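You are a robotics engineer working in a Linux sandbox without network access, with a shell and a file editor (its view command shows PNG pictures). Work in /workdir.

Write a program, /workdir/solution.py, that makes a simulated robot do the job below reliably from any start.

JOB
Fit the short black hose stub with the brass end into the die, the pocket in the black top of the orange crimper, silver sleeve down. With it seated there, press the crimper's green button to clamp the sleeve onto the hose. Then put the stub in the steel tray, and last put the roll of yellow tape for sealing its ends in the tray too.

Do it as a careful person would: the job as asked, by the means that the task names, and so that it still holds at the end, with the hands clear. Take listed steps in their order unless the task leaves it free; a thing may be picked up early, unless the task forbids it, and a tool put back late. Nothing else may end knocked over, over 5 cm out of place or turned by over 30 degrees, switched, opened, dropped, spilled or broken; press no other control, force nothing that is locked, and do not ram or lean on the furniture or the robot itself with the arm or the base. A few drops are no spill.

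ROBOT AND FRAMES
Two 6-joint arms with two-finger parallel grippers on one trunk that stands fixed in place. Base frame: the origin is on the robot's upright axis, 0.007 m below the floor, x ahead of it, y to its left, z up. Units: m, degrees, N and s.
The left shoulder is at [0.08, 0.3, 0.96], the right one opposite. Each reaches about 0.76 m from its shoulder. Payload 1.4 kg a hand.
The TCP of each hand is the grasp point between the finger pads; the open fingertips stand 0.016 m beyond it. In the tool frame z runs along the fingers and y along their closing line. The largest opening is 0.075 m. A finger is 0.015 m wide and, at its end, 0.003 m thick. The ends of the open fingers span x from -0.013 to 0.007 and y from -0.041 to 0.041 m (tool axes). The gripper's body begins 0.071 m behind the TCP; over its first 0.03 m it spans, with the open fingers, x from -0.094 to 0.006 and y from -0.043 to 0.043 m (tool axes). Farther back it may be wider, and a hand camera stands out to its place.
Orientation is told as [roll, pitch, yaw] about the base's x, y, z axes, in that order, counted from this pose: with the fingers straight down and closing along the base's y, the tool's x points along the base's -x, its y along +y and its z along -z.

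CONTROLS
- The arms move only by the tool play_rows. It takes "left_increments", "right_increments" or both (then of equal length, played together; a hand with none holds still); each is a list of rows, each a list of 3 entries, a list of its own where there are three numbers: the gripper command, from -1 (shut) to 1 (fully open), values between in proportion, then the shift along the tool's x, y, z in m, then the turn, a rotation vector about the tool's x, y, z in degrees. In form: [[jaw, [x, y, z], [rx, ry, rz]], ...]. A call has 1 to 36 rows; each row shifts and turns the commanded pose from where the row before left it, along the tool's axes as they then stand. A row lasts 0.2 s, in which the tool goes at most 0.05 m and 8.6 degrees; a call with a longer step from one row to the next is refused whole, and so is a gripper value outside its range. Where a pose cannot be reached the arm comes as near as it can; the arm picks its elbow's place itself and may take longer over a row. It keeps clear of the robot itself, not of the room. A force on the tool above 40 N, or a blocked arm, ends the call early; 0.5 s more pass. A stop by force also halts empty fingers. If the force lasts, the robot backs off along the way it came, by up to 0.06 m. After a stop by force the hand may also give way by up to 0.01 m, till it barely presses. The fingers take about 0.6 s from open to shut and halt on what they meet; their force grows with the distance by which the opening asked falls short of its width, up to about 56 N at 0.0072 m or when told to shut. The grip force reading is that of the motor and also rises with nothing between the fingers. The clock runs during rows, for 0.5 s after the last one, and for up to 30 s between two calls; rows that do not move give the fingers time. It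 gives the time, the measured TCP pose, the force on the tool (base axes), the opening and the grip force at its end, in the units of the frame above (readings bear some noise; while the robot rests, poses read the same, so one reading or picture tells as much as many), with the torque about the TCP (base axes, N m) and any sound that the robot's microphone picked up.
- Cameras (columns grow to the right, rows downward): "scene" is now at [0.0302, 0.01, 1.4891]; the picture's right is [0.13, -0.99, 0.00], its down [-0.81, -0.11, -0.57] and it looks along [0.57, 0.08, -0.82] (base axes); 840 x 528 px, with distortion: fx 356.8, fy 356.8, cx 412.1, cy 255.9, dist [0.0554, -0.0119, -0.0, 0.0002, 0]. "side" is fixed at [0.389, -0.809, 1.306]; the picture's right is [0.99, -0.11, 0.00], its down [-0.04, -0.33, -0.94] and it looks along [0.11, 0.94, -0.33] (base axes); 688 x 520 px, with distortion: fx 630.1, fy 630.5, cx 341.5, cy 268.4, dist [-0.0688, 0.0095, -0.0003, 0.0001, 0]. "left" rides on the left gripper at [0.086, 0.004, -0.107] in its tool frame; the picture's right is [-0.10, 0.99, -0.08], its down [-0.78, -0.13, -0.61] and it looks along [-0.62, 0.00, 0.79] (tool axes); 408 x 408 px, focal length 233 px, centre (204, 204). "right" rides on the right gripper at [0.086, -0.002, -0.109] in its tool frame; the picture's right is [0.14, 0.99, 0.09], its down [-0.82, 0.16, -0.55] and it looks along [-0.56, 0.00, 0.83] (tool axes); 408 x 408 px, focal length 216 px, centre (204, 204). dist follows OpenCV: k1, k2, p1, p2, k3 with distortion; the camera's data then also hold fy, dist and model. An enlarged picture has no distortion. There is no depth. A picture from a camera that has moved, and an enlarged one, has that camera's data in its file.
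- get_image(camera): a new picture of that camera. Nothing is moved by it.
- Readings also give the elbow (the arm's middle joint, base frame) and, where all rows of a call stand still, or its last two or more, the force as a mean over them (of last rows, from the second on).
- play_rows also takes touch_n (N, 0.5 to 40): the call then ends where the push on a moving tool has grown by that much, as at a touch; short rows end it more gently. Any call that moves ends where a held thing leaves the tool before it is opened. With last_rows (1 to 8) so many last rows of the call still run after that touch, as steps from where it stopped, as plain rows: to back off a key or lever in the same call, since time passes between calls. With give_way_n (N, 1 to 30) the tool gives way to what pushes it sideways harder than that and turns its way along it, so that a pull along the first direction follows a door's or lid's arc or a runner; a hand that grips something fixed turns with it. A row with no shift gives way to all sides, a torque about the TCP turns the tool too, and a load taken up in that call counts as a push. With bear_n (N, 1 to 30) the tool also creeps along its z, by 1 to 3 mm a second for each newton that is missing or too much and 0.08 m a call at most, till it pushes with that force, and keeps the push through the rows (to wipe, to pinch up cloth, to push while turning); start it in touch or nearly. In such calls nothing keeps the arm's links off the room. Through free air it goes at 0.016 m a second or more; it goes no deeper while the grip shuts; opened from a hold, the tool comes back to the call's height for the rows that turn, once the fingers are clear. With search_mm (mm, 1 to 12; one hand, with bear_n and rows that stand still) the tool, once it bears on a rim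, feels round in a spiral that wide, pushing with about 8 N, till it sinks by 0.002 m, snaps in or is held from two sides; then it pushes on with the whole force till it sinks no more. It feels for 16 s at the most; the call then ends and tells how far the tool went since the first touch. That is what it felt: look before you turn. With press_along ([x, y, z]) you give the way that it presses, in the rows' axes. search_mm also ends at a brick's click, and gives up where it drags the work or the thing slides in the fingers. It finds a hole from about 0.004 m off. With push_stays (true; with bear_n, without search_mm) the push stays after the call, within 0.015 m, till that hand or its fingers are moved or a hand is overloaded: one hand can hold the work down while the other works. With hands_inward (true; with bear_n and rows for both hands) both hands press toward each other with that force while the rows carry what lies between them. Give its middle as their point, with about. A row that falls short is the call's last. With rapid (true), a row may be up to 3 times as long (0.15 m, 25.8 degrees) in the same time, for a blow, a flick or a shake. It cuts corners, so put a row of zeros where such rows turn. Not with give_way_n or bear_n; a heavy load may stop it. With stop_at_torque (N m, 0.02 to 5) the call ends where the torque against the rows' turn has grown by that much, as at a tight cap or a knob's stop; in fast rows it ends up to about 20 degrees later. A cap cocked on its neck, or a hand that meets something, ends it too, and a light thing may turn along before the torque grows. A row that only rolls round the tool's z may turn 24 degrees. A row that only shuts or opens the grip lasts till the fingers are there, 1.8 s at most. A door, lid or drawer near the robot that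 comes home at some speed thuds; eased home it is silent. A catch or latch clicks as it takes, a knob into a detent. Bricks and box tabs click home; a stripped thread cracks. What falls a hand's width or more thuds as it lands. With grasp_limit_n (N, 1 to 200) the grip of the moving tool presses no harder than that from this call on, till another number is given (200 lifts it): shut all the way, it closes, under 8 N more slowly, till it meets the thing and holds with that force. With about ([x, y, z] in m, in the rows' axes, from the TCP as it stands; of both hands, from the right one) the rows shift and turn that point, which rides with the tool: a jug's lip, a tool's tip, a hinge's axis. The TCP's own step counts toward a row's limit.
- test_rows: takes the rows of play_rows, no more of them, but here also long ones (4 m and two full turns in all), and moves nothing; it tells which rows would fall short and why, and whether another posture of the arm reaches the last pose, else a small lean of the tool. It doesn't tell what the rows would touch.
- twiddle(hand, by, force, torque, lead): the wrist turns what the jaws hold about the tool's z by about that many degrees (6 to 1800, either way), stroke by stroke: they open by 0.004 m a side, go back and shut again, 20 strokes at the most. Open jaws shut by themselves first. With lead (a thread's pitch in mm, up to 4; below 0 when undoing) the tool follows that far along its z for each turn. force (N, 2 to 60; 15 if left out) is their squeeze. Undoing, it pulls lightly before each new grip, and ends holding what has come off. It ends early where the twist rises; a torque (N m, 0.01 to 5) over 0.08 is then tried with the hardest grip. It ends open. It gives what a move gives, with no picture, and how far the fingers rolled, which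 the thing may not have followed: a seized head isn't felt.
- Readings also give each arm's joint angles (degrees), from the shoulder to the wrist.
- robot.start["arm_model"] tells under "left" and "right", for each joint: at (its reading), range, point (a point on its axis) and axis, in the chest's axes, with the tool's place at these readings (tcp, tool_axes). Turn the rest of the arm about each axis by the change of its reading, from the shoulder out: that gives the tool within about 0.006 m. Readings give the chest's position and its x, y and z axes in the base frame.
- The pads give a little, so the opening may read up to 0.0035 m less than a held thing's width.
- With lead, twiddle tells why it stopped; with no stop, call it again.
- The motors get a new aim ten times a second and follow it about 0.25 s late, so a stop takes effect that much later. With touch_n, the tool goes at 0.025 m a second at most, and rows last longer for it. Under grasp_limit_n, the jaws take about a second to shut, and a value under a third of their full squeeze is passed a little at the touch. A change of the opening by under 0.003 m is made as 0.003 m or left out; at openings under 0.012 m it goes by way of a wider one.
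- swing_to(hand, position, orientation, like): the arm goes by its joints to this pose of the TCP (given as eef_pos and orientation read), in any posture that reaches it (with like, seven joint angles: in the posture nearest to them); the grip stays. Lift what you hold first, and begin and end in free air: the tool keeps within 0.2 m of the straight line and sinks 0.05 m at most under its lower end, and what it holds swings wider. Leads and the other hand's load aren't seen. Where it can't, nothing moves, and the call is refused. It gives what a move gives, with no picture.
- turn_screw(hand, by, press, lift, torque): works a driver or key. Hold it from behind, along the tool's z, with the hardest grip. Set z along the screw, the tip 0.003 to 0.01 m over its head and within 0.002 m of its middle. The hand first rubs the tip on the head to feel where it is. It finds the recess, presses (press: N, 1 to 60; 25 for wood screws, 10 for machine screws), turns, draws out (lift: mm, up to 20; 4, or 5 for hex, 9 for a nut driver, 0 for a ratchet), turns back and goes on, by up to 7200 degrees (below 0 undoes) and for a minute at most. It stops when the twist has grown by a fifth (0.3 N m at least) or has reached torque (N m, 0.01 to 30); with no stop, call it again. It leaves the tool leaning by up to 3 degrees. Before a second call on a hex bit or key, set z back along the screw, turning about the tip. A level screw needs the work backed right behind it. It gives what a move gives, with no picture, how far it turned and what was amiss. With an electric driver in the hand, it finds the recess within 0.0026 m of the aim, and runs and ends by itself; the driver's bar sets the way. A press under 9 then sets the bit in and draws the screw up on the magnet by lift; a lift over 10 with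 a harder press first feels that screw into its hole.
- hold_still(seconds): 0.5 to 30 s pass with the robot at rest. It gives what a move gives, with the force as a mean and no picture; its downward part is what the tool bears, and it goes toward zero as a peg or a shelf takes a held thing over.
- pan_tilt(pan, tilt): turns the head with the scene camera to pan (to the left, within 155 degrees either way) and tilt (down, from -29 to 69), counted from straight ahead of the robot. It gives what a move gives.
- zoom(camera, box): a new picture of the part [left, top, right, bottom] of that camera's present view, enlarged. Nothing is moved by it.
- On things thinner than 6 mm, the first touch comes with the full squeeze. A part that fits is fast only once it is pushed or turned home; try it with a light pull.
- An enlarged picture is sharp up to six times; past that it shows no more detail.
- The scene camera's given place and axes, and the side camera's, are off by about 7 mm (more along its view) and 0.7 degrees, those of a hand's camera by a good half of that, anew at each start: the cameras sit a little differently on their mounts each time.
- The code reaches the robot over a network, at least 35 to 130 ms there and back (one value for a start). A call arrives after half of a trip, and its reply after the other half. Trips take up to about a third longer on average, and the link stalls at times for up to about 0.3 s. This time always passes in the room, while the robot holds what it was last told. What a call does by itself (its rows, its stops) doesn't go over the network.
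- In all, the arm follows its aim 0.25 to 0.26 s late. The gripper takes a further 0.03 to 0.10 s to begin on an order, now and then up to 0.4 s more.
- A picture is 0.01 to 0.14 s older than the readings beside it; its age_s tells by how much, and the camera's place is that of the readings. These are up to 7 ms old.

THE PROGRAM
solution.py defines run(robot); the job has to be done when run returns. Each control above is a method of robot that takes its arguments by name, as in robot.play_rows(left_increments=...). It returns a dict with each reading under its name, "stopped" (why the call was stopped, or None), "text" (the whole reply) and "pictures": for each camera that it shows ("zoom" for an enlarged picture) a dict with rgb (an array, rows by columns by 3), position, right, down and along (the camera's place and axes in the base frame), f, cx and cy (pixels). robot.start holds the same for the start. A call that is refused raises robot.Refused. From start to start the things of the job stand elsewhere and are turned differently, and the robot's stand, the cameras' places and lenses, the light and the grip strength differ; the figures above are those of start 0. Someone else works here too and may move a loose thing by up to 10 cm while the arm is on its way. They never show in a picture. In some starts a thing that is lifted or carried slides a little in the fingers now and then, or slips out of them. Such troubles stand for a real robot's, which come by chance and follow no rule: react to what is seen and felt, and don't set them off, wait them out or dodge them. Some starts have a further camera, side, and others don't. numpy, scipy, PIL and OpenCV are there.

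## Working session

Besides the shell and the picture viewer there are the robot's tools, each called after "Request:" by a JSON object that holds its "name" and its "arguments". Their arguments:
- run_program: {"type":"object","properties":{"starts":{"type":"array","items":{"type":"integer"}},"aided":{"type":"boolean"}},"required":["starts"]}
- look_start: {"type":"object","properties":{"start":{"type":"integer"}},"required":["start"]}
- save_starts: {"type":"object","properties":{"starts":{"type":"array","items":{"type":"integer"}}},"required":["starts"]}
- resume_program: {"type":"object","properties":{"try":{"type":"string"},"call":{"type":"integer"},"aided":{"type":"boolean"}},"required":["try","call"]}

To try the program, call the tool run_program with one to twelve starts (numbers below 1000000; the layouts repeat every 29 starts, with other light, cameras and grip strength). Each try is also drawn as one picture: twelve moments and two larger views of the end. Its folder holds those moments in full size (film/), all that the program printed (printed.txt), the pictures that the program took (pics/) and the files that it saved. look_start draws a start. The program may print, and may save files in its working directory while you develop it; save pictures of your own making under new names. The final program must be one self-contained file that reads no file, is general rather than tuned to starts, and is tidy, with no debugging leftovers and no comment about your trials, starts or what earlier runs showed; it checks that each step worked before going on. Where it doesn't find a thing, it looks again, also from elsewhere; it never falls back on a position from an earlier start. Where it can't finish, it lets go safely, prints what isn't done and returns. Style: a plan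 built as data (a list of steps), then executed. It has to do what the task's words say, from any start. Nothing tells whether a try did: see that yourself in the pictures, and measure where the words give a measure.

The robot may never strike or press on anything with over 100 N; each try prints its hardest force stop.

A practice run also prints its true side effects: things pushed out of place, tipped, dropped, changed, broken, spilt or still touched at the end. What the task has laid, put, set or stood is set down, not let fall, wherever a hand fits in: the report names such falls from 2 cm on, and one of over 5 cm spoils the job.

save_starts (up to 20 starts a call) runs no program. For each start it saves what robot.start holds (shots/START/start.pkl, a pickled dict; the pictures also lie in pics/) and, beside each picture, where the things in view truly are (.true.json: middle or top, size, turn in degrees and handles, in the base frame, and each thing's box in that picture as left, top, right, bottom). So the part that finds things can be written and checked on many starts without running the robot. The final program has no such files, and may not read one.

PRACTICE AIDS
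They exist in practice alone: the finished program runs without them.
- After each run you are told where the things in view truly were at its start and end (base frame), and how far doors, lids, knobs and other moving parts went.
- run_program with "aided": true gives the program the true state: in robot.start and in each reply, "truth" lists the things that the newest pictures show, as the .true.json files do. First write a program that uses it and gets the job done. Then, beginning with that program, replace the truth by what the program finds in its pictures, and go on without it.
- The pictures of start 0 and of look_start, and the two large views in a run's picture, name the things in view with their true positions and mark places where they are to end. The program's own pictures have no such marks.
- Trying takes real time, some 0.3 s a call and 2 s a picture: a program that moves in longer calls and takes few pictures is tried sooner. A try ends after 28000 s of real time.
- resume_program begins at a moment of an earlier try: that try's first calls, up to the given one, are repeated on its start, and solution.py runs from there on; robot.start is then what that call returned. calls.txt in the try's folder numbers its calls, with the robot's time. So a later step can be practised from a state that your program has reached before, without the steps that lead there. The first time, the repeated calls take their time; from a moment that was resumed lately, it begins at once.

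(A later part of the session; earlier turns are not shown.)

```bash
cd /workdir && sed -n 355,415p src/h_job.py; cat src/g_robot.py src/gg_room.py
```

```text
        if see_load(arm) < 0.007:
            if only_hidden or tray_has_stayed(job.tray_view, job.head.look(), job.tray):
                return place
            job.park(arm)
            only_hidden = follow_tray(job) < 0.008
    raise Trouble(f"the tray or the {arm.kind.name} does not keep still")


def follow_tray(job):
    """Find the tray anew, with what lies in it; gives how far it has moved."""
    contents = [kind for kind, pose in job.lying.items() if pose is not None and in_tray(job, kind, pose)]
    before, corners = job.tray, square(0, np.r_[TRAY_HALF, 0])
    locate_tray(job)
    if job.tray.R[:, 0] @ before.R[:, 0] < 0:
        job.tray = job.tray @ Pose(np.zeros(3), rot("z", 180))
    for kind in contents:
        job.lying[kind] = job.tray @ before.inverse() @ job.lying[kind]
    return norm(job.tray.out(corners) - before.out(corners)).max()


def set_down(job, arm, place):
    """Lower a hovering load till it is borne, and let go if it lies flat."""
    kind, guess = arm.kind, arm.pose() @ arm.load
    view = job.head.look(guess.out(kind.shape), 0.05)
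    hide_hand(view, arm)
    seen, (score,) = kind.fit([view], guess, [0.006, 0.006, 0.003], 1.0)
    if score > kind.match:
        place = place.shifted(flat((guess.out(kind.shape) - seen.out(kind.shape)).mean(0)))
    arm.go(raised(arm, place, 0.04, place.p), 0.01, 0.003)
    for height in (0.012, -0.004, -0.009, -0.014, -0.02):
        if not arm.slide(raised(arm, place, height, place.p), 0.005) or arm.pose().p[2] > place.p[2] + height + 0.006:
            break
    see_load(arm)
    laid = arm.pose() @ arm.load
    if laid.out(kind.shape)[:, 2].max() > job.bench + kind.resting_height:
        arm.slide(raised(arm, place, 0.07, place.p), 0.012)
        raise Trouble(f"the {kind.name} came down on something")
    let_go(job, arm, kind.release)
    job.lying[kind] = laid


def lay_on_bench(job, arm, drawback=lambda pose: 0.0):
    """Set a load down on the free strip of the bench in front of the crimper."""
    strip = job.crimper @ Pose([-0.205, 0.1, 0], np.eye(3))
    plan = functools.partial(plan_place, area=strip, half=np.array([0.105, 0.34]), drawback=drawback)
    place = hover_over(job, arm, plan)
    if place is None:
        raise Trouble("no free place on the bench is in reach")
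    set_down(job, arm, place)


def in_tray(job, kind, pose):
    places = job.tray.into(pose.out(kind.shape))
    return np.all(np.abs(places[:, :2]) < TRAY_HALF + 0.005) and places[:, 2].mean() < TRAY_RIM


def lay_in_tray(job):
    """Set the load down in the tray; False if the hand that has it does not reach."""
    arm = job.carrier()
    if arm is None:
        raise Trouble("it slipped out of the fingers")


# --------------------------------------------------------------------- robot

# How far each joint trails its command: by friction (fixed, and per lever) and under the stub's weight (per lever).
FRICTION = np.array([[0.18, -0.3, 0.08, 0.12, 0.33, 0.26], [0, 1.8, 0.9, 2.0, 0, 0]])
SAG = np.array([0, 0.86, 0.95, 5.4, 0, 0])
ERROR_SPREAD = np.array([0.7, 0.8, 0.8, 3.5, 2.5, 3.5, 0.03, 0.03, 0.03, 0.3, 0.3, 0.3])


class Link:
    """The robot's controls, with its newest readings."""

    def __init__(self, robot):
        self.robot, self.state = robot, robot.start

    def call(self, control, **arguments):
        try:
            reply = getattr(self.robot, control)(**arguments)
        except self.robot.Refused as refusal:
            raise Trouble(f"{control} was refused: {refusal}") from None
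        if "left_eef_pos" in reply:
            self.state = reply
        return reply

    def picture(self, camera, whole, points, margin):
        """A new picture; given points, enlarged round them as they lie in the view whole."""
        if points is None:
            return View(self.call("get_image", camera=camera)["pictures"][camera])
        pixels = np.clip(whole.pixels(np.reshape(points, (-1, 3))), 0, whole.size)
        low, high = pixels.min(0), pixels.max(0)
        size = whole.size * np.clip(((high - low + 2 * margin * whole.f) / whole.size).max(), 1 / 6, 1)
        corner = np.clip((low + high - size) / 2, 0, whole.size - size)
        part = [int(v) for v in np.r_[corner, corner + size]]
        return View(self.call("zoom", camera=camera, box=part)["pictures"]["zoom"])


class Head:
    """The scene camera, with the correction of its mount."""

    def __init__(self, link):
        self.link = link
        self.correction = Pose(np.zeros(3), np.eye(3))
        self.whole = View(link.robot.start["pictures"]["scene"])
        self.aim = None

    def turn_to(self, pan, tilt):
        self.aim = pan, tilt
        self.link.call("pan_tilt", pan=pan, tilt=tilt)
        self.link.call("hold_still", seconds=0.5)
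        return self.look()

    def look(self, points=None, margin=0.03):
        self.whole.pose = self.whole.given @ self.correction
        view = self.link.picture("scene", self.whole, points, margin)
        view.pose = view.given @ self.correction
        if points is None:
            self.whole = view
        return view


class Arm:
    """One arm and its camera. Poses are true ones; self.error links them to the readings."""

    def __init__(self, link, hand):
        start = link.robot.start
        self.link, self.hand = link, hand
        self.base = flat(start["arm_model"][hand]["point"][0]) + start["chest position"]
        self.side = np.sign(self.base[1])
        self.error = np.zeros(12)    # joint offsets, shift of the base, turn of the camera
        self.command = self.reading()
        self.aim = self.joints()
        self.bias, self.heading = np.zeros(6), np.zeros(6)
        self.jaw = 1.0
        self.whole = View(start["pictures"][hand])
        self.mount = self.given_mount = self.reading().inverse() @ self.whole.given
        self.sightings = []
        self.offset_at_die = np.zeros(3)     # how far beyond the die the hand has to aim
        self.kind, self.load = None, None    # what is held, and its pose in the tool frame

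    def reading(self):
        angles = Rotation.from_euler("xyz", self.link.state[f"{self.hand}_orientation"], degrees=True)
        return Pose(self.link.state[f"{self.hand}_eef_pos"], angles.as_matrix() @ FINGERS_DOWN)

    def opening(self):
        return self.link.state[f"{self.hand}_gripper_width"]

    def holds(self):
        """Whether the hand still has its load; one that has lost it forgets it."""
        if self.opening() < 0.009:
            self.load = None
        return self.load is not None

    def joints(self, reading=None):
        return inverse((reading or self.reading()).shifted(-self.base))[0]

    def pose_at(self, joints, error=None):
        error = self.error if error is None else error
        return forward(joints + error[:6]).shifted(self.base + error[6:9])

    def camera_at(self, joints, error):
        return self.pose_at(joints, error) @ Pose(np.zeros(3), turn(error[9:])) @ self.mount

    def pose(self):
        return self.pose_at(self.joints())

    def solve(self, pose):
        joints, reach = inverse(pose.shifted(-self.base - self.error[6:9]))
        return joints - self.error[:6], reach

    def spare_reach(self, pose):
        """About how far a pose lies within the arm's reach and its joints' ranges."""
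        joints, reach = self.solve(pose)
        return min(reach, 0.003 * min(np.delete(joints - JOINT_LOW, 2).min(), (JOINT_HIGH - joints).min()))

    def nearest(self, pose):
        return self.pose_at(np.clip(self.solve(pose)[0], JOINT_LOW, JOINT_HIGH))

    def aimed(self):
        return self.pose_at(self.aim)

    def facing(self, point):
        return bearing(point - self.base - self.error[6:9])

    def look(self, points=None, margin=0.12):
        self.whole.pose = self.camera_at(self.joints(), self.error)
        view = self.link.picture(self.hand, self.whole, points, margin)
        view.joints = self.joints(view.given @ self.given_mount.inverse())
        view.pose = self.camera_at(view.joints, self.error)
        return view

    def learn(self, view, spot):
        """Refit the errors of the readings, given a view whose pose is true round spot."""
        self.sightings.append((view.joints, view.pose, spot))
        rest = self.joints(Pose(self.base + [0.28, 0, -0.06], FINGERS_DOWN))

        def misses(error):
            parts = [error / ERROR_SPREAD, (self.pose_at(rest, error).p - self.pose_at(rest, 0 * error).p) / 0.007]
            for joints, true, point in self.sightings:
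                camera = self.camera_at(joints, error)
                parts += [(camera.into(point) - true.into(point)) / 0.0015, turn_vector(camera.R @ true.R.T) / 0.4]
            return np.concatenate(parts)

        self.error = least_squares(misses, self.error, x_scale=ERROR_SPREAD, loss="soft_l1", f_scale=2.5).x

    def send(self, poses, **options):
        """Play commanded poses as rows; False where the robot stopped or fell short."""
        rows, ends = [], []
        for start, end in zip([self.command] + poses, poses):
            twist = turn_vector(start.R.T @ end.R)
            count = 1 + int(max(norm(end.p - start.p) / 0.049, norm(twist) / 8.5))
            for k in range(count):
                shift = (end.p - start.p) / count
                rows.append([self.jaw, (shift @ start.R @ turn(twist * k / count)).tolist(), (twist / count).tolist()])
                ends.append(Pose(start.p + shift * (k + 1), start.R @ turn(twist * (k + 1) / count)))
        for k in range(0, len(rows), 36):
            reply = self.link.call("play_rows", **{f"{self.hand}_increments": rows[k:k + 36]}, **options)
            self.command = ends[k:k + 36][-1]
            if "left the tool" in (reply["stopped"] or ""):
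                self.load = None
            if reply["stopped"] or "out of reach" in reply["text"]:
                self.command = self.reading()
                self.stay()
                return False
        return True

    def stay(self):
        """Take the place that the arm has got to as its aim."""
        self.aim, self.bias, self.heading = self.joints(), np.zeros(6), np.zeros(6)

    def follow(self, path, **options):
        """Pass through true poses, leading each joint by its friction and its sag."""
        poses, weight = [], self.kind.weight if self.holds() else 0.0
        for pose in path:
            joints = np.clip(self.solve(pose)[0], JOINT_LOW, JOINT_HIGH)
            self.heading = np.clip(self.heading + (joints - self.aim) / 0.15, -1, 1)
            self.bias *= np.exp(-np.abs(joints - self.aim) / 4)
            self.aim, lever = joints, levers(joints)
            lead = self.bias + self.heading * np.maximum(FRICTION[0] + FRICTION[1] * lever, 0.18) - weight * SAG * lever
            led = np.clip(joints + lead, JOINT_LOW - 1, JOINT_HIGH + 1)
            poses.append(forward(np.maximum(led, [-180, -180, 19, -180, -180, -180])).shifted(self.base))
        return self.send(poses + poses[-1:], **options)

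    def slide(self, goal, step=0.02, **options):
        """Go in a straight line."""
        start = self.aimed()
        twist = turn_vector(start.R.T @ goal.R)
        count = 1 + int(max(norm(goal.p - start.p) / step, norm(twist) / 6))
        return self.follow([Pose(start.p + (goal.p - start.p) * t, start.R @ turn(twist * t))
                            for t in np.arange(1, count + 1) / count], **options)

    def arc(self, start, goal):
        """Poses along an eased arc round the arm's upright axis."""
        def terms(pose):
            q = self.solve(pose)[0] + self.error[:6]
            out = pose.p - self.base
            return np.array([bearing(out), norm(out[:2]), out[2], q[0], q[1] + q[2] + q[3], q[4], q[5]])

        a, b = terms(start), terms(goal)
        count = 2 + int(max(norm(goal.p - start.p) / 0.035, np.abs(b - a)[3:].sum() / 9,
                            norm(turn_vector(start.R.T @ goal.R)) / 6))
        path = []
        for t in np.arange(1, count + 1) / count:
            way, out, up, swing, dip, aside, roll = a + (b - a) * (t - 0.05 * np.sin(2 * np.pi * t))
            path.append(Pose(self.base + rot("z", way) @ [out, 0, up], forward([swing, 0, 0, dip, aside, roll]).R))
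        return path

    def travel(self, *goals):
        """Go through free air by way of these poses."""
        stations = [self.aimed(), *goals]
        if not self.follow([pose for a, b in zip(stations, goals) for pose in self.arc(a, b)]):
            raise Trouble(f"the {self.hand} arm was stopped on its way")

    def settle(self, tolerance=0.0015, rounds=4):
        """Work off what the soft joints still lack to the pose that was aimed at."""
        goal = self.aimed()
        for _ in range(rounds):
            now = self.pose()
            if norm(goal.p - now.p) < tolerance and norm(turn_vector(goal.R @ now.R.T)) < 600 * tolerance:
                break
            miss = self.aim - self.joints()
            if self.aim[2] < 32:    # nearly stretched: the elbow hardly moves the hand
                miss += np.array([0, 0.49, -1, 0.51, 0, 0]) * (miss[2] - np.clip(miss[2], -0.7, 0.7))
            self.bias = np.clip(self.bias + np.where(self.heading * miss > 0, 0.8, 0.3) * miss, -2, 2)
            self.heading = np.where(np.abs(miss) > 0.1, np.sign(miss), self.heading)
            self.follow([goal])

    def go(self, goal, step=0.02, tolerance=0.0015):
        if not self.slide(goal, step):
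            raise Trouble(f"the {self.hand} arm was stopped on its way")
        self.settle(tolerance)

    def grip(self, opening, force=200):
        """Set the fingers and wait till they rest; gives their opening."""
        self.jaw = float(np.clip(2 * opening / FULL_OPENING - 1, -1, 1))
        for k in range(4):
            before = self.opening()
            self.send([self.command], grasp_limit_n=force)
            if abs(self.opening() - opening) < 0.001 or (k and abs(self.opening() - before) < 0.0007):
                break
        return self.opening()


# ------------------------------------------------------------- keeping clear

def lattice(low, high, step=0.015):
    """Points on the faces of a box."""
    ticks = [np.linspace(a, b, 2 + int((b - a) / step)) for a, b in zip(low, high)]
    points = np.stack(np.meshgrid(*ticks), -1).reshape(-1, 3)
    return np.unique(points[((points == low) | (points == high)).any(1)], axis=0)


TIP_SHAPE = np.vstack([lattice([-0.007, 0, 0.016], [0.007, 0.003, 0.016]),
                       lattice([-0.016, 0, 0.002], [0.007, 0.005, 0.002])])
FINGER_SHAPE = np.vstack([lattice([back, 0, z], [0.007, thick, z]) for z, back, thick in
                          ((-0.014, -0.027, 0.008), (-0.03, -0.036, 0.015),
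                           (-0.047, -0.048, 0.022), (-0.065, -0.06, 0.028))])
BODY_SHAPE = np.vstack([lattice([-0.094, -0.045, -0.101], [0.006, 0.045, -0.071], 0.02),
                        lattice([-0.079, -0.035, -0.2], [-0.009, 0.035, -0.125], 0.04)])
CAMERA_SHAPE = lattice([0.076, -0.018, -0.138], [0.114, 0.018, -0.098], 0.02)


def both_fingers(finger, opening):
    finger = finger + [0, opening / 2, 0]
    return np.vstack([finger, finger * [1, -1, 1]])


def fingertips(opening):
    return both_fingers(TIP_SHAPE, opening)


def hand_shapes(opening, load=None):
    """Points in the tool frame for each part of a hand and for its load, with the room that each should have."""
    shapes = [(fingertips(opening), 0.008), (both_fingers(FINGER_SHAPE, opening), 0.014),
              (BODY_SHAPE, 0.02), (CAMERA_SHAPE, 0.024)]
    return shapes if load is None else [*shapes, (load, 0.014)]


def hide_hand(view, arm):
    for points, _ in hand_shapes(arm.opening())[1:]:
        view.hide(arm.pose().out(points))


class Room:
    """The bench and boxes (frame, lowest corner, highest corner) round the things on it."""

    def __init__(self, bench, boxes):
        self.bench = bench
        self.axes = np.array([frame.R for frame, _, _ in boxes])
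        self.middles = np.array([[frame.out(np.add(low, high) / 2)] for frame, low, high in boxes])
        self.halves = np.array([[np.subtract(high, low) / 2] for _, low, high in boxes])

    def gaps(self, points):
        """Distance of each box from the nearest of these points (below 0: inside it)."""
        over = np.abs((points - self.middles) @ self.axes) - self.halves
        return (norm(np.maximum(over, 0)) + np.minimum(over.max(-1), 0)).min(1)

    def leeway(self, shapes, pose):
        """Each gap round a hand, as a share of the room that it should have."""
        shares = [self.gaps(pose.out(points)) / room for points, room in shapes]
        shares += [[(pose.out(points)[:, 2].min() - self.bench) / room] for points, room in shapes[1:4]]
        return np.concatenate(shares)


Choice = collections.namedtuple("Choice", "pose cost")


def choose_pose(arm, room, shapes, option, bounds, least_leeway=0.0):
    """The best pose from option(*values), or None if none will do, with its cost.

    An option gives the pose, any poses that have to follow from it, and its drawback.
    """
    def cost(values):
        *poses, drawback = option(*values)
        reaches = np.array([arm.spare_reach(pose) for pose in poses])
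        if reaches.min() < -0.02:
            return 500 - 100 * reaches.min()
        shares = np.concatenate([reaches / 0.012, *(room.leeway(shapes, pose) for pose in poses)])
        lack = np.maximum(1 - shares, 0)
        return drawback + (lack ** 2 + 4 * np.minimum(lack, 1) ** 4 + 20 * np.maximum(lack - 1, 0)).sum()

    best = Choice(None, np.inf)
    for seed in range(3):
        found = differential_evolution(cost, bounds, seed=seed, popsize=25, maxiter=30 + 10 * seed,
                                       tol=0, atol=0.01, polish=False)
        pose = option(*found.x)[0]
        if found.fun < best.cost and arm.spare_reach(pose) > -0.001 and room.leeway(shapes, pose).min() > least_leeway:
            best = Choice(pose, found.fun)
        if best.cost < 1:
            break
    return best


def move(arm, room, goal):
    """Go to a pose by the lowest way that keeps the hand and its load well clear of things."""
    start = arm.aimed()
    shapes = hand_shapes(arm.opening(), arm.load.out(arm.kind.shape) if arm.holds() else None)
    best, best_leeway = None, -np.inf
    for height in room.bench + np.array([0.0, 0.12, 0.16, 0.2, 0.24, 0.28, 0.33]):
        stations = [start, *(pose.shifted(UP * (height - pose.p[2]))
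                             for pose in (start, goal) if pose.p[2] < height), goal]
        path = [arm.nearest(pose) for a, b in zip(stations, stations[1:]) for pose in arm.arc(a, b)]
        leeway = min(room.leeway(shapes, pose).min()
                     - 2 * min(norm(pose.p - start.p), norm(pose.p - goal.p), 0.08) / 0.08 for pose in path)
        if leeway > best_leeway + 0.05:
            best, best_leeway = stations, leeway
        if leeway > 0:
            break
    arm.travel(*best[1:])
```

```bash
cd /workdir && cat src/a_head.py src/b_view.py src/c_crimper.py src/e_things.py src/f_arm.py
```

```text
"""Crimp the hose stub, then lay it and the roll of tape in the steel tray.

The bolted-down crimper is the common reference: every camera that sees it is
placed against it, which takes out the errors of the camera mounts and of the
arms' readings. Lengths are in metres, angles in degrees.
"""
import collections
import functools
import itertools

import cv2
import numpy as np
from scipy import ndimage
from scipy.optimize import differential_evolution, least_squares
from scipy.spatial import ConvexHull
from scipy.spatial.transform import Rotation


class Trouble(Exception):
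    """A step did not work."""


# ------------------------------------------------------------------ geometry

UP = np.array([0.0, 0.0, 1.0])
FINGERS_DOWN = np.diag([-1.0, 1.0, -1.0])


def norm(v):
    return np.linalg.norm(v, axis=-1)


def unit(v):
    v = np.asarray(v, float)
    return v / np.maximum(norm(v), 1e-12)[..., None]


def flat(v):
    return np.asarray(v) * [1.0, 1.0, 0.0]


def bearing(v):
    return np.degrees(np.arctan2(v[1], v[0]))


def rot(axis, degrees):
    c, s = np.cos(np.radians(degrees)), np.sin(np.radians(degrees))
    if axis == "x":
        return np.array([[1, 0, 0], [0, c, -s], [0, s, c]])
    if axis == "y":
        return np.array([[c, 0, s], [0, 1, 0], [-s, 0, c]])
    return np.array([[c, -s, 0], [s, c, 0], [0, 0, 1]])


def turn(vector):
    return cv2.Rodrigues(np.radians(np.asarray(vector, float)))[0]


def turn_vector(matrix):
    return Rotation.from_matrix(matrix).as_rotvec(degrees=True)


def tool_axes(pitch, yaw):
    """Fingers raised by pitch from straight down toward yaw, closing level."""
    return rot("z", yaw) @ rot("y", -pitch) @ FINGERS_DOWN


class Pose:
    """A frame: origin p and axes R (as columns)."""

    def __init__(self, p, R):
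        self.p, self.R = np.array(p, float), np.array(R, float)

    def out(self, local):
        return np.asarray(local) @ self.R.T + self.p

    def into(self, points):
        return (np.asarray(points) - self.p) @ self.R

    def shifted(self, by):
        return Pose(self.p + by, self.R)

    def inverse(self):
        return Pose(-self.p @ self.R, self.R.T)

    def __matmul__(self, other):
        return Pose(self.out(other.p), self.R @ other.R)


def turn_between(a, b):
    """The least turn that takes one direction to another."""
    return turn(unit(np.cross(a, b)) * np.degrees(np.arccos(np.clip(a @ b, -1, 1))))


def axis_pose(origin, axis):
    """A frame of a round thing, with z along its axis."""
    axis = unit(axis)
    side = unit(np.cross(axis, np.eye(3)[np.argmin(np.abs(axis))]))
    return Pose(origin, np.column_stack([side, np.cross(axis, side), axis]))


# ------------------------------------------------------------------ pictures

TONE_FLOOR = 40.0


class View:
    """An undistorted picture with the pose of its camera."""

    def __init__(self, picture):
        self.f = float(picture["f"])
        self.centre = np.array([picture["cx"], picture["cy"]], float) - 0.5
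        rgb = np.ascontiguousarray(picture["rgb"], np.uint8)
        if "dist" in picture:
            ideal = np.array([[self.f, 0, self.centre[0]], [0, self.f, self.centre[1]], [0, 0, 1]])
            lens = ideal.copy()
            lens[1, 1] = picture.get("fy", self.f)
            rgb = cv2.undistort(rgb, lens, np.array(picture["dist"], float), None, ideal)
        self.rgb = rgb.astype(np.float32)
        self.size = np.array(rgb.shape[1::-1])
        u, _, vt = np.linalg.svd(np.column_stack([picture[k] for k in ("right", "down", "along")]))
        self.given = Pose(picture["position"], u @ vt)
        self.pose = self.given
        self.softened = {}
        self.hidden = None

    def hide(self, points):
        """Leave out the part of the picture that a body with these corners covers."""
        if self.hidden is None:
            self.hidden = np.zeros(self.rgb.shape[:2], np.float32)
        cv2.fillConvexPoly(self.hidden, cv2.convexHull(np.int32(self.pixels(points))), 1.0)

    def depth(self, points):
        return self.pose.into(points)[..., 2]

    def pixels(self, points, pose=None):
        q = (pose or self.pose).into(points)
        return self.centre + self.f * q[..., :2] / np.maximum(q[..., 2:], 1e-3)

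    def rays(self, pixels):
        xy = (np.asarray(pixels, float) - self.centre) / self.f
        return unit(np.concatenate([xy, np.ones_like(xy[..., :1])], -1)) @ self.pose.R.T

    def at_height(self, pixels, z):
        rays = self.rays(pixels)
        return self.pose.p + rays * (z - self.pose.p[2]) / np.minimum(rays[..., 2:], -1e-3)

    def inside(self, pixels, margin=2):
        return np.all((pixels >= margin) & (pixels <= self.size - 1 - margin), -1)

    def tones(self, pixels, softness):
        """Logarithmic colours at pixels, blurred by about softness pixels."""
        level = int(np.clip(round(2 * np.log2(softness)), -1, 6))
        if level not in self.softened:
            self.softened[level] = np.log(blur(self.rgb, 2 ** (level / 2)) + TONE_FLOOR)
        return sample(self.softened[level], pixels)

    def contrast(self, points, outward, width):
        """Strength (0 to 1) of the edge at points, and whether it is lighter outward."""
        scale = self.f / max(np.median(self.depth(points.reshape(-1, 3)[::17])), 0.03)
        pixels = self.pixels(points)
        reach = max(width * scale, 1.2)
        step = unit(self.pixels(points + 1e-4 * outward) - pixels) * reach
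        change = self.tones(pixels + step, reach / 2.5) - self.tones(pixels - step, reach / 2.5)
        size = np.maximum(norm(change) - 0.03, 0)
        strength, lighter = size / (size + 0.3) * self.inside(pixels), change.sum(-1) > 0
        if self.hidden is None:
            return strength, lighter
        hidden = sample(self.hidden, pixels) > 0.5
        return np.where(hidden, 0.4, strength), lighter | hidden

    def colours(self, points):
        return np.exp(self.tones(self.pixels(points), 1.0)) - TONE_FLOOR

    def grid(self, step):
        return np.stack(np.meshgrid(*(np.arange(0.0, n, step) for n in self.size)), -1)


def sample(image, pixels):
    """Bilinear values of a picture at pixels (..., 2)."""
    points = np.asarray(pixels, np.float32).reshape(-1, 2)
    padded = np.pad(points, ((0, -len(points) % 1024), (0, 0))).reshape(-1, 1024, 2)
    values = cv2.remap(image, padded, None, cv2.INTER_LINEAR, borderMode=cv2.BORDER_REPLICATE)
    values = values.reshape((-1,) + image.shape[2:])[:len(points)]
    return values.reshape(np.shape(pixels)[:-1] + image.shape[2:])


def blur(image, sigma):
    return cv2.GaussianBlur(image, (0, 0), sigma)


def peaks(response):
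    """Sub-sample place (from the middle) and height of each row's maximum."""
    rows = np.arange(len(response))
    best = np.clip(response.argmax(1), 1, response.shape[1] - 2)
    a, b, c = (response[rows, best + k] for k in (-1, 0, 1))
    fine = np.clip(0.5 * (a - c) / np.minimum(a - 2 * b + c, -1e-9), -1, 1)
    return best + fine - (response.shape[1] - 1) / 2, b


def falling_edges(image, pixels, normals, reach):
    """Offset and strength of the steepest fall of a picture along each normal."""
    steps = np.arange(-reach - 1, reach + 2.0)
    profile = sample(image, pixels[:, None] + normals[:, None] * steps[:, None])
    return peaks((profile[:, :-2] - profile[:, 2:]) * (1 - 0.3 * (steps[1:-1] / reach) ** 2))


def robust_fit(misses, start, spread, scale):
    """Parameters that make the misses small, outliers aside, under a prior round zero."""
    x, spread = np.array(start, float), np.asarray(spread, float)
    for _ in range(6):
        miss = misses(x)
        slope = np.column_stack([misses(x + d) - miss for d in np.diag(spread * 1e-3)]) / 1e-3
        weight = 1 / (scale ** 2 + miss ** 2) * min(1.0, 40 / len(miss))
        normal = slope.T @ (slope * weight[:, None]) + np.eye(len(x))
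        x = x - spread * np.linalg.solve(normal, slope.T @ (weight * miss) + x / spread)
    return x


def search(score, spread, coarse, fine, count=2000, pull=0.004):
    """Parameters near zero with the best score(candidates, edge width), and that score."""
    dice = np.random.default_rng(1)
    tries = dice.normal(size=(count, len(spread))) * dice.uniform(0.3, 1.6, (count, 1))
    for width in np.r_[np.geomspace(coarse, fine, 10), [fine] * 5]:
        value = score(tries * spread, width)
        order = np.argsort(pull * (tries ** 2).sum(1) - value)[:24]
        best = tries[order]
        a, b, c = best[dice.integers(len(best), size=(3, 300))]
        jitter = dice.normal(size=a.shape) * dice.uniform(0, 0.4, (len(a), 1)) * width / coarse
        tries = np.vstack([best, a + dice.uniform(0, 1, (len(a), 1)) * (b - c) + jitter])
    return best[0] * spread, value[order[0]]


def blobs(mask, least):
    """Pixel lists of a mask's connected parts, the largest first."""
    count, labels, stats, _ = cv2.connectedComponentsWithStats(mask.astype(np.uint8))
    order = sorted(range(1, count), key=lambda i: -stats[i, cv2.CC_STAT_AREA])
    return [np.argwhere(labels == i)[:, ::-1].astype(float)
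            for i in order[:30] if stats[i, cv2.CC_STAT_AREA] >= least]


# ------------------------------------------------------------------- crimper
# Its frame: origin on the bench under the die, x into its front face, z up.

DIE_FLOOR = 0.060
DIE_RIM = 0.095
BUTTON_FACE = np.array([-0.105, -0.100, 0.036])


class Solid:
    """A convex part of the crimper."""

    def __init__(self, corners, orange):
        self.corners, self.orange = np.array(corners), orange
        self.faces = np.unique(ConvexHull(self.corners).equations.round(7), axis=0)

    def hit(self, eye, rays):
        """Distance along each ray to the part, infinite where it misses."""
        rate = rays @ self.faces[:, :3].T + 1e-12
        cut = -(self.faces[:, :3] @ eye + self.faces[:, 3]) / rate
        near = np.where(rate < 0, cut, 0).max(-1)
        return np.where(near < np.where(rate > 0, cut, np.inf).min(-1), near, np.inf)


def box(low, high, bevel):
    middle, half = (np.array(high) + low) / 2, (np.array(high) - low) / 2
    return [middle + np.array(signs) * (half - bevel * (1 - keep))
            for signs in itertools.product((-1, 1), repeat=3) for keep in np.eye(3)]


def drum(ends, height, radius):
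    angles = np.linspace(0, 2 * np.pi, 24, endpoint=False)
    return [[radius * np.cos(a), y, height + radius * np.sin(a)] for a in angles for y in ends]


LABEL = Solid(box([-0.091, -0.0095, 0.020], [-0.090, 0.1495, 0.047], 0.0), False)
CRIMPER = [
    Solid(box([-0.0905, -0.190, 0.008], [0.0885, 0.190, 0.060], 0.004), True),
    Solid(box([-0.0455, -0.191, 0.058], [0.0455, -0.0865, 0.080], 0.002), True),
    Solid(drum([-0.1905, -0.086], 0.100, 0.040), True),
    Solid(box([-0.050, -0.0855, 0.060], [0.050, 0.1195, 0.094], 0.002), False),
    LABEL,
]


def first_hit(eye, rays):
    """Index of the crimper part that each ray meets (-1: none), and its distance."""
    hits = np.array([part.hit(eye, rays) for part in CRIMPER])
    return np.where(np.isfinite(hits.min(0)), hits.argmin(0), -1), hits.min(0)


def parts_at(view, crimper, pixels):
    return first_hit(crimper.into(view.pose.p), view.rays(pixels) @ crimper.R)[0]


def is_orange(parts):
    return np.array([part.orange for part in CRIMPER] + [False])[parts]


def orange_of(view):
    """How much each pixel is the crimper's paint, from 0 to 1."""
    r, g, b = cv2.split(blur(view.rgb, 0.8))
    chroma = np.clip(np.minimum(r - b, 2.2 * (r - g)), 0, None)
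    paint = (chroma > 0.6 * r) & (chroma > 50)
    level = np.percentile(chroma[paint], 60) if paint.sum() > 50 else 150.0
    return np.clip((chroma / level - 0.25) / 0.55, 0, 1).astype(np.float32)


def crimper_outline(view, crimper):
    """Points on the visible borders of the paint, with picture normals that leave it."""
    points, normals, owners = [], [], []
    for index, part in enumerate(CRIMPER):
        corners = crimper.out(part.corners)
        corners = corners[view.depth(corners) > 0.01]
        if len(corners) < 4:
            continue
        ring = corners[cv2.convexHull(view.pixels(corners).astype(np.float32), returnPoints=False)[:, 0]]
        for a, b in zip(ring, np.roll(ring, -1, 0)):
            count = int(norm(b - a) / 0.005)
            along = unit(view.pixels(b) - view.pixels(a))
            points += [a + (b - a) * (k + 0.5) / count for k in range(count)]
            normals += [[along[1], -along[0]]] * count
            owners += [index] * count
    points, normals = np.reshape(points, (-1, 3)), np.reshape(normals, (-1, 2))
    pixels = view.pixels(points)
    inner, outer = (parts_at(view, crimper, pixels + side * normals) for side in (-1.0, 2.5))
    keep = (inner == owners) & (is_orange(inner) != is_orange(outer)) & view.inside(pixels, 4)
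    return points[keep], (normals * np.where(is_orange(inner), 1, -1)[:, None])[keep]


def align_to_crimper(view, crimper, shift=0.012, angle=4.0):
    """Correct view.pose by the crimper's outline; gives the share of the outline that fits."""
    orange, start = orange_of(view), view.pose
    step = int(view.size[0] // 100)
    drawn = is_orange(parts_at(view, crimper, view.grid(step))).astype(np.float32)
    if drawn.sum() < 50:
        return 0.0
    pad = int(view.f * np.radians(2.2 * angle) / step) + 2
    seen = np.pad(orange[::step, ::step] - 0.4, pad)
    best = cv2.minMaxLoc(cv2.matchTemplate(seen, drawn - 0.7 * blur(drawn, 3), cv2.TM_CCORR))[3]
    middle = view.grid(step)[drawn > 0].mean(0)
    swing = np.cross(view.rays(middle + (np.array(best) - pad) * step), view.rays(middle))

    def moved(x):
        return Pose(start.p + x[:3], turn(x[3:]) @ start.R)

    x = np.r_[0, 0, 0, np.degrees(swing)]
    for reach in (24, 16, 10, 6, 4, 3):
        view.pose = moved(x)
        points, normals = crimper_outline(view, crimper)
        if len(points) < 40:
            break
        pixels = view.pixels(points)
        offset, strength = falling_edges(orange, pixels, normals, reach)
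        found = strength > 0.15
        if found.sum() < 30:
            break
        goal = pixels + normals * offset[:, None]

        def misses(x):
            return ((view.pixels(points, moved(x)) - goal) * normals).sum(1)[found]

        x = robust_fit(misses, x, [shift] * 3 + [angle] * 3, reach / 6)
    else:
        view.pose = moved(x)
        return (np.abs(misses(x)) < 1.3).sum() / len(points)
    view.pose = start
    return 0.0


def guess_crimper(view, bench):
    """Rough pose of the crimper from its green button and the paint round it, or None."""
    orange = orange_of(view)
    r, g, b = cv2.split(blur(view.rgb, 0.8))
    best, best_score = None, 0.3
    for blob in blobs(g - np.maximum(r, b) > 0.25 * g + 6, 8):
        middle = blob.mean(0)
        ring = middle + 0.028 * view.f * np.array([[-1, 0], [1, 0], [-0.7, -0.7], [0, -1], [0.7, -0.7]])
        if sample(orange, ring).mean() < 0.4:
            continue
        face = view.at_height(middle, bench + BUTTON_FACE[2])
        for yaw in range(-40, 41, 4):
            pose = Pose(face - rot("z", yaw) @ BUTTON_FACE, rot("z", yaw))
            points, normals = crimper_outline(view, pose)
            if len(points) < 100:
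                continue
            pixels = view.pixels(points)
            score = (sample(orange, pixels - 4 * normals) - sample(orange, pixels + 4 * normals)).mean()
            if score > best_score:
                best, best_score = pose, score
    return best


def jaw_travel(before, after, crimper):
    """How far the jaw has gone toward the die between two pictures."""
    cell, span = 0.0005, 70
    track = crimper.out([[[x, y, DIE_RIM - 0.002] for x in (-0.008, -0.006, 0.006, 0.008)]
                         for y in np.arange(-0.064, -0.01, cell)])
    old, new = (view.tones(view.pixels(track), 1.5).mean((1, 2)) for view in (before, after))
    return cell * np.argmin([np.abs(new[k:k + span] - old[:span]).sum() for k in range(len(new) - span)])


# ------------------------------------------------------------- tray and tape
# Their frames: origin in the middle of the underside, z up.

TRAY_HALF = np.array([0.120, 0.080])
TRAY_RIM = 0.035
TRAY_FLOOR = 0.003
TAPE_RADIUS, TAPE_BORE, TAPE_HEIGHT = 0.033, 0.019, 0.019


def square(middle, half):
    return middle + half * np.array([[-1, -1, 0], [1, -1, 0], [1, 1, 0], [-1, 1, 0]])


def find_tray(view, middle, span):
    """The tray's pose within span of a point on the bench, by its straight edges, and its score."""
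    cell = 0.002
    half = int((span + norm(TRAY_HALF)) / cell)
    tone = np.log(blur(view.rgb, 0.7).mean(-1) + TONE_FLOOR)
    best, best_score = None, 0.0
    for yaw in range(0, 90, 2):
        frame = Pose(middle, rot("z", yaw))
        edges = np.zeros((2, 2 * half + 1, 2 * half + 1), np.float32)
        for height, weight, slack in ((TRAY_RIM, 0.65, 3), (TRAY_FLOOR, 0.35, 5)):
            corners = view.pixels(frame.out(square(UP * height, half * cell)))
            cells = square(np.full(3, half), half)[:, 1::-1]
            warp = cv2.getPerspectiveTransform(np.float32(corners), np.float32(cells))
            plan = cv2.warpPerspective(tone, warp, edges.shape[1:], borderMode=cv2.BORDER_REPLICATE)
            for axis in (0, 1):
                slope = np.abs(ndimage.uniform_filter1d(np.gradient(plan, axis=axis), 15, 1 - axis))
                slope = np.maximum(slope - 0.006, 0)
                edges[axis] += weight * ndimage.uniform_filter1d(slope / (slope + 0.03), slack, axis)
        for quarter, size in ((0, TRAY_HALF), (90, TRAY_HALF[::-1])):
            reach = ((size - 0.001) / cell).astype(int)
            score = 1.0
            for axis in (0, 1):
                side = ndimage.uniform_filter1d(edges[axis], 2 * reach[1 - axis] - 9, 1 - axis) + 0.05
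                score = score * np.roll(side, reach[axis], axis) * np.roll(side, -reach[axis], axis)
            border = half - int(span / cell)
            score = score[border:-border, border:-border]
            if score.max() > best_score:
                place = (np.array(np.unravel_index(score.argmax(), score.shape)) + border - half) * cell
                best, best_score = frame @ Pose([*place, 0], rot("z", quarter)), score.max()
    return best, best_score ** 0.25 - 0.05


def rim_shades(view, tray):
    """Shades across the tray's rim, at places along its short sides and along its long ones."""
    along, across = np.meshgrid(np.linspace(-0.9, 0.9, 16), np.linspace(-0.014, 0.014, 15), indexing="ij")
    (x, y), z = TRAY_HALF, np.full_like(along, TRAY_RIM)
    sides = [[np.stack([sign * x + across, along * y, z], -1) for sign in (-1, 1)],
             [np.stack([along * x, sign * y + across, z], -1) for sign in (-1, 1)]]
    shades = view.tones(view.pixels(tray.out(sides)), 0.8).mean(-1)
    return shades - shades.mean(-1, keepdims=True)


def tray_has_stayed(before, after, tray):
    """Whether parts of a short and of a long side look the same in two pictures."""
    old, new = rim_shades(before, tray), rim_shades(after, tray)
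    return (norm(new - old) < 0.35 * norm(old)).mean((1, 2)).min() > 0.12


def yellowness(rgb):
    r, g, b = np.moveaxis(rgb, -1, 0)
    return (np.clip((np.minimum(r, g) - b - 20) / 60, 0, 1)
            * np.clip((g / (r + 1) - 0.55) / 0.1, 0, 1) * np.clip((1.25 - g / (r + 1)) / 0.1, 0, 1))


def tape_score(view, bases, axes, width):
    """How well rolls with these bases and axes match a picture, from 0 to 1."""
    eye = view.pose.p - bases
    near = unit(eye - axes * (eye * axes).sum(1)[:, None])[:, None]
    bases, axes = bases[:, None], axes[:, None]
    angles = np.radians(np.arange(7.5, 360, 15))[:, None]
    outward = near * np.cos(angles) + np.cross(axes, near) * np.sin(angles)
    reach = max(width * view.f / max(np.median(view.depth(bases)), 0.03), 1.2)

    def border(points, leaving):
        pixels = view.pixels(points)
        step = unit(view.pixels(points + 1e-4 * leaving) - pixels) * reach
        inner, outer = (np.exp(view.tones(pixels + way * step, reach / 2.5)) - TONE_FLOOR for way in (-1, 1))
        chroma = [rgb[..., 1] - rgb[..., 2] for rgb in (inner, outer)]
        fall = np.clip(1 - chroma[1] / np.maximum(chroma[0], 1), 0, 1)
        return (yellowness(inner) * fall * view.inside(pixels)).mean(1)

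    outline = bases + outward * TAPE_RADIUS + axes * TAPE_HEIGHT * (np.cos(angles) < 0)
    return 0.6 * border(outline, outward) + 0.4 * border(bases + outward * TAPE_BORE + axes * TAPE_HEIGHT, -outward)


def fit_tape(views, guess, shift, lean):
    """The roll's pose near a guess (shift: along base x, y, z), and its score in each view."""
    def place(x):
        return guess.p + x[:, :3], unit(guess.R[:, 2] + np.radians(x[:, 3:]) @ guess.R[:, :2].T)

    def score(x, width):
        return sum(tape_score(view, *place(x), width) for view in views)

    best, _ = search(score, np.r_[shift * np.ones(3), lean, lean], 0.005, 0.0006, count=800)
    bases, axes = place(best[None])
    tape = Pose(bases[0], turn_between(guess.R[:, 2], axes[0]) @ guess.R)
    return tape, [tape_score(view, bases, axes, 0.002)[0] for view in views]


def find_tape(view, bench):
    """The best match of the roll among the yellow patches of a picture, and its score."""
    best, best_score = None, 0.0
    for blob in blobs(yellowness(blur(view.rgb, 0.8)) > 0.7, 30):
        middle = view.at_height(blob.mean(0), bench + 0.7 * TAPE_HEIGHT)
        area = len(blob) * (view.depth(middle) / view.f) ** 2
        if 0.0005 < area < 0.008 and norm(flat(middle)) < 1.1:
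            guess = Pose([middle[0], middle[1], bench], np.eye(3))
            tape, (score,) = fit_tape([view], guess, [0.01, 0.01, 0.0005], 1.0)
            if score > best_score:
                best, best_score = tape, score
    return best, best_score


def find_drill_press(view, crimper):
    """Lowest and highest corner (crimper's frame) of the space over the drill press's teal base, or None."""
    r, g, b = cv2.split(blur(view.rgb, 1.5))
    places = crimper.into(view.at_height(view.grid(1), crimper.p[2] + 0.02))
    teal = (g - r > 0.15 * g + 2) & (b - r > 0.05 * b) & (b < 1.4 * g) & (np.abs(places[..., 0]) < 0.28)
    for blob in blobs(teal, 0.002 * view.f ** 2)[:1]:
        low, high = np.percentile(sample(places.astype(np.float32), blob), [0.5, 99.5], 0)
        return np.r_[low[:2], 0.0], np.r_[high[:2], 0.15]
    return None


# ---------------------------------------------------------------- kinematics

UPPER_ARM = 0.264
FOREARM = np.array([0.245, 0.0, 0.060])
SHOULDER_LINK = np.array([0.020, 0.0, 0.0])
WRIST_LINK = np.array([0.074, 0.0, 0.0])
TOOL_LINK = np.array([0.044, 0.0, 0.1663])
JOINT_LOW = np.array([-140, -80, 17, -86, -86, -115])
JOINT_HIGH = np.array([140, 112, 166, 86, 86, 115])
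FULL_OPENING = 0.075
FINGERTIP = 0.016
FINGER_BACK = np.array([-0.845, 0.0, 0.535])    # normal of a finger's slanting edge
FINGER_OUTLINE = np.array([
    [-0.0295, 0.0002, -0.020], [-0.0226, 0.0002, -0.008], [-0.0143, 0.0002, 0.004],
    [-0.0046, 0.0002, 0.014], [0.007, 0.0002, 0.014], [0.007, 0.0026, 0.014],
    [0.007, 0.0058, -0.004], [0.007, 0.0078, -0.014], [0.007, 0.0146, -0.030]])


def forward(q):
    """Tool pose for six joint angles, from the arm's upright axis at shoulder height."""
    R = rot("z", q[0])
    p = R @ SHOULDER_LINK
    for angle, link in ((q[1], UP * UPPER_ARM), (q[2] - 90, FOREARM), (q[3], WRIST_LINK)):
        R = R @ rot("y", angle)
        p = p + R @ link
    R = R @ rot("z", q[4]) @ rot("x", q[5]) @ rot("y", 90)
    return Pose(p + R @ TOOL_LINK, R)


def inverse(pose):
    """Joint angles for a tool pose, and the reach that is left (below 0: too far)."""
    wrist = pose.out(-TOOL_LINK)
    swing = bearing(wrist)
    wrist, fingers = rot("z", -swing) @ wrist, rot("z", -swing) @ pose.R[:, 2]
    dip = np.degrees(np.arctan2(-fingers[2], fingers[0]))
    aside = np.degrees(np.arcsin(np.clip(fingers[1], -1, 1)))
    out, _, up = wrist - rot("y", dip) @ WRIST_LINK - SHOULDER_LINK
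    span, lower = np.hypot(out, up), norm(FOREARM)
    bend = np.arccos(np.clip((span ** 2 - UPPER_ARM ** 2 - lower ** 2) / (2 * UPPER_ARM * lower), -1, 0.995))
    lift = np.degrees(np.arctan2(out, up) - np.arctan2(lower * np.sin(bend), UPPER_ARM + lower * np.cos(bend)))
    elbow = np.degrees(bend + np.arctan2(FOREARM[2], FOREARM[0]))
    rest = (rot("z", swing) @ rot("y", dip) @ rot("z", aside)).T @ pose.R @ rot("y", -90)
    roll = np.degrees(np.arctan2(rest[2, 1], rest[1, 1]))
    return np.array([swing, lift, elbow, dip - lift - elbow + 90, aside, roll]), UPPER_ARM + lower - span


def levers(q):
    """Level distance to the tool from each joint that lifts it."""
    spans = np.array([UPPER_ARM, 0.252, 0.24]) * np.sin(np.radians(np.cumsum(q[1:4]) - [0, 14, 0]))
    return np.r_[0, np.cumsum(spans[::-1])[::-1], 0, 0]


def fit_mount(view, opening):
    """A hand camera's true pose in the tool frame (given as view.pose), from the open fingers."""
    corners = FINGER_OUTLINE + [0, opening / 2, 0]
    points, ways = [], []
    for side in (1, -1):
        for a, b in zip(corners * [1, side, 1], corners[1:] * [1, side, 1]):
            count = 2 + int(norm(b - a) / 0.004)
            points += [a + (b - a) * (k + 0.5) / count for k in range(count)]
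            ways += [(b - a) * side] * count
    points = np.array(points)
    outward = unit(np.cross(ways, points - view.pose.p))

    def score(x, width):
        strength, lighter = view.contrast(points - (x @ view.pose.R.T)[:, None], outward, width)
        return (strength * np.where(lighter, 1, -0.3)).mean(1)

    shift, value = search(score, np.array([0.0035, 0.0035, 0.005]), 0.002, 0.0004, pull=0.001)
    return view.pose.shifted(view.pose.R @ shift), value
```

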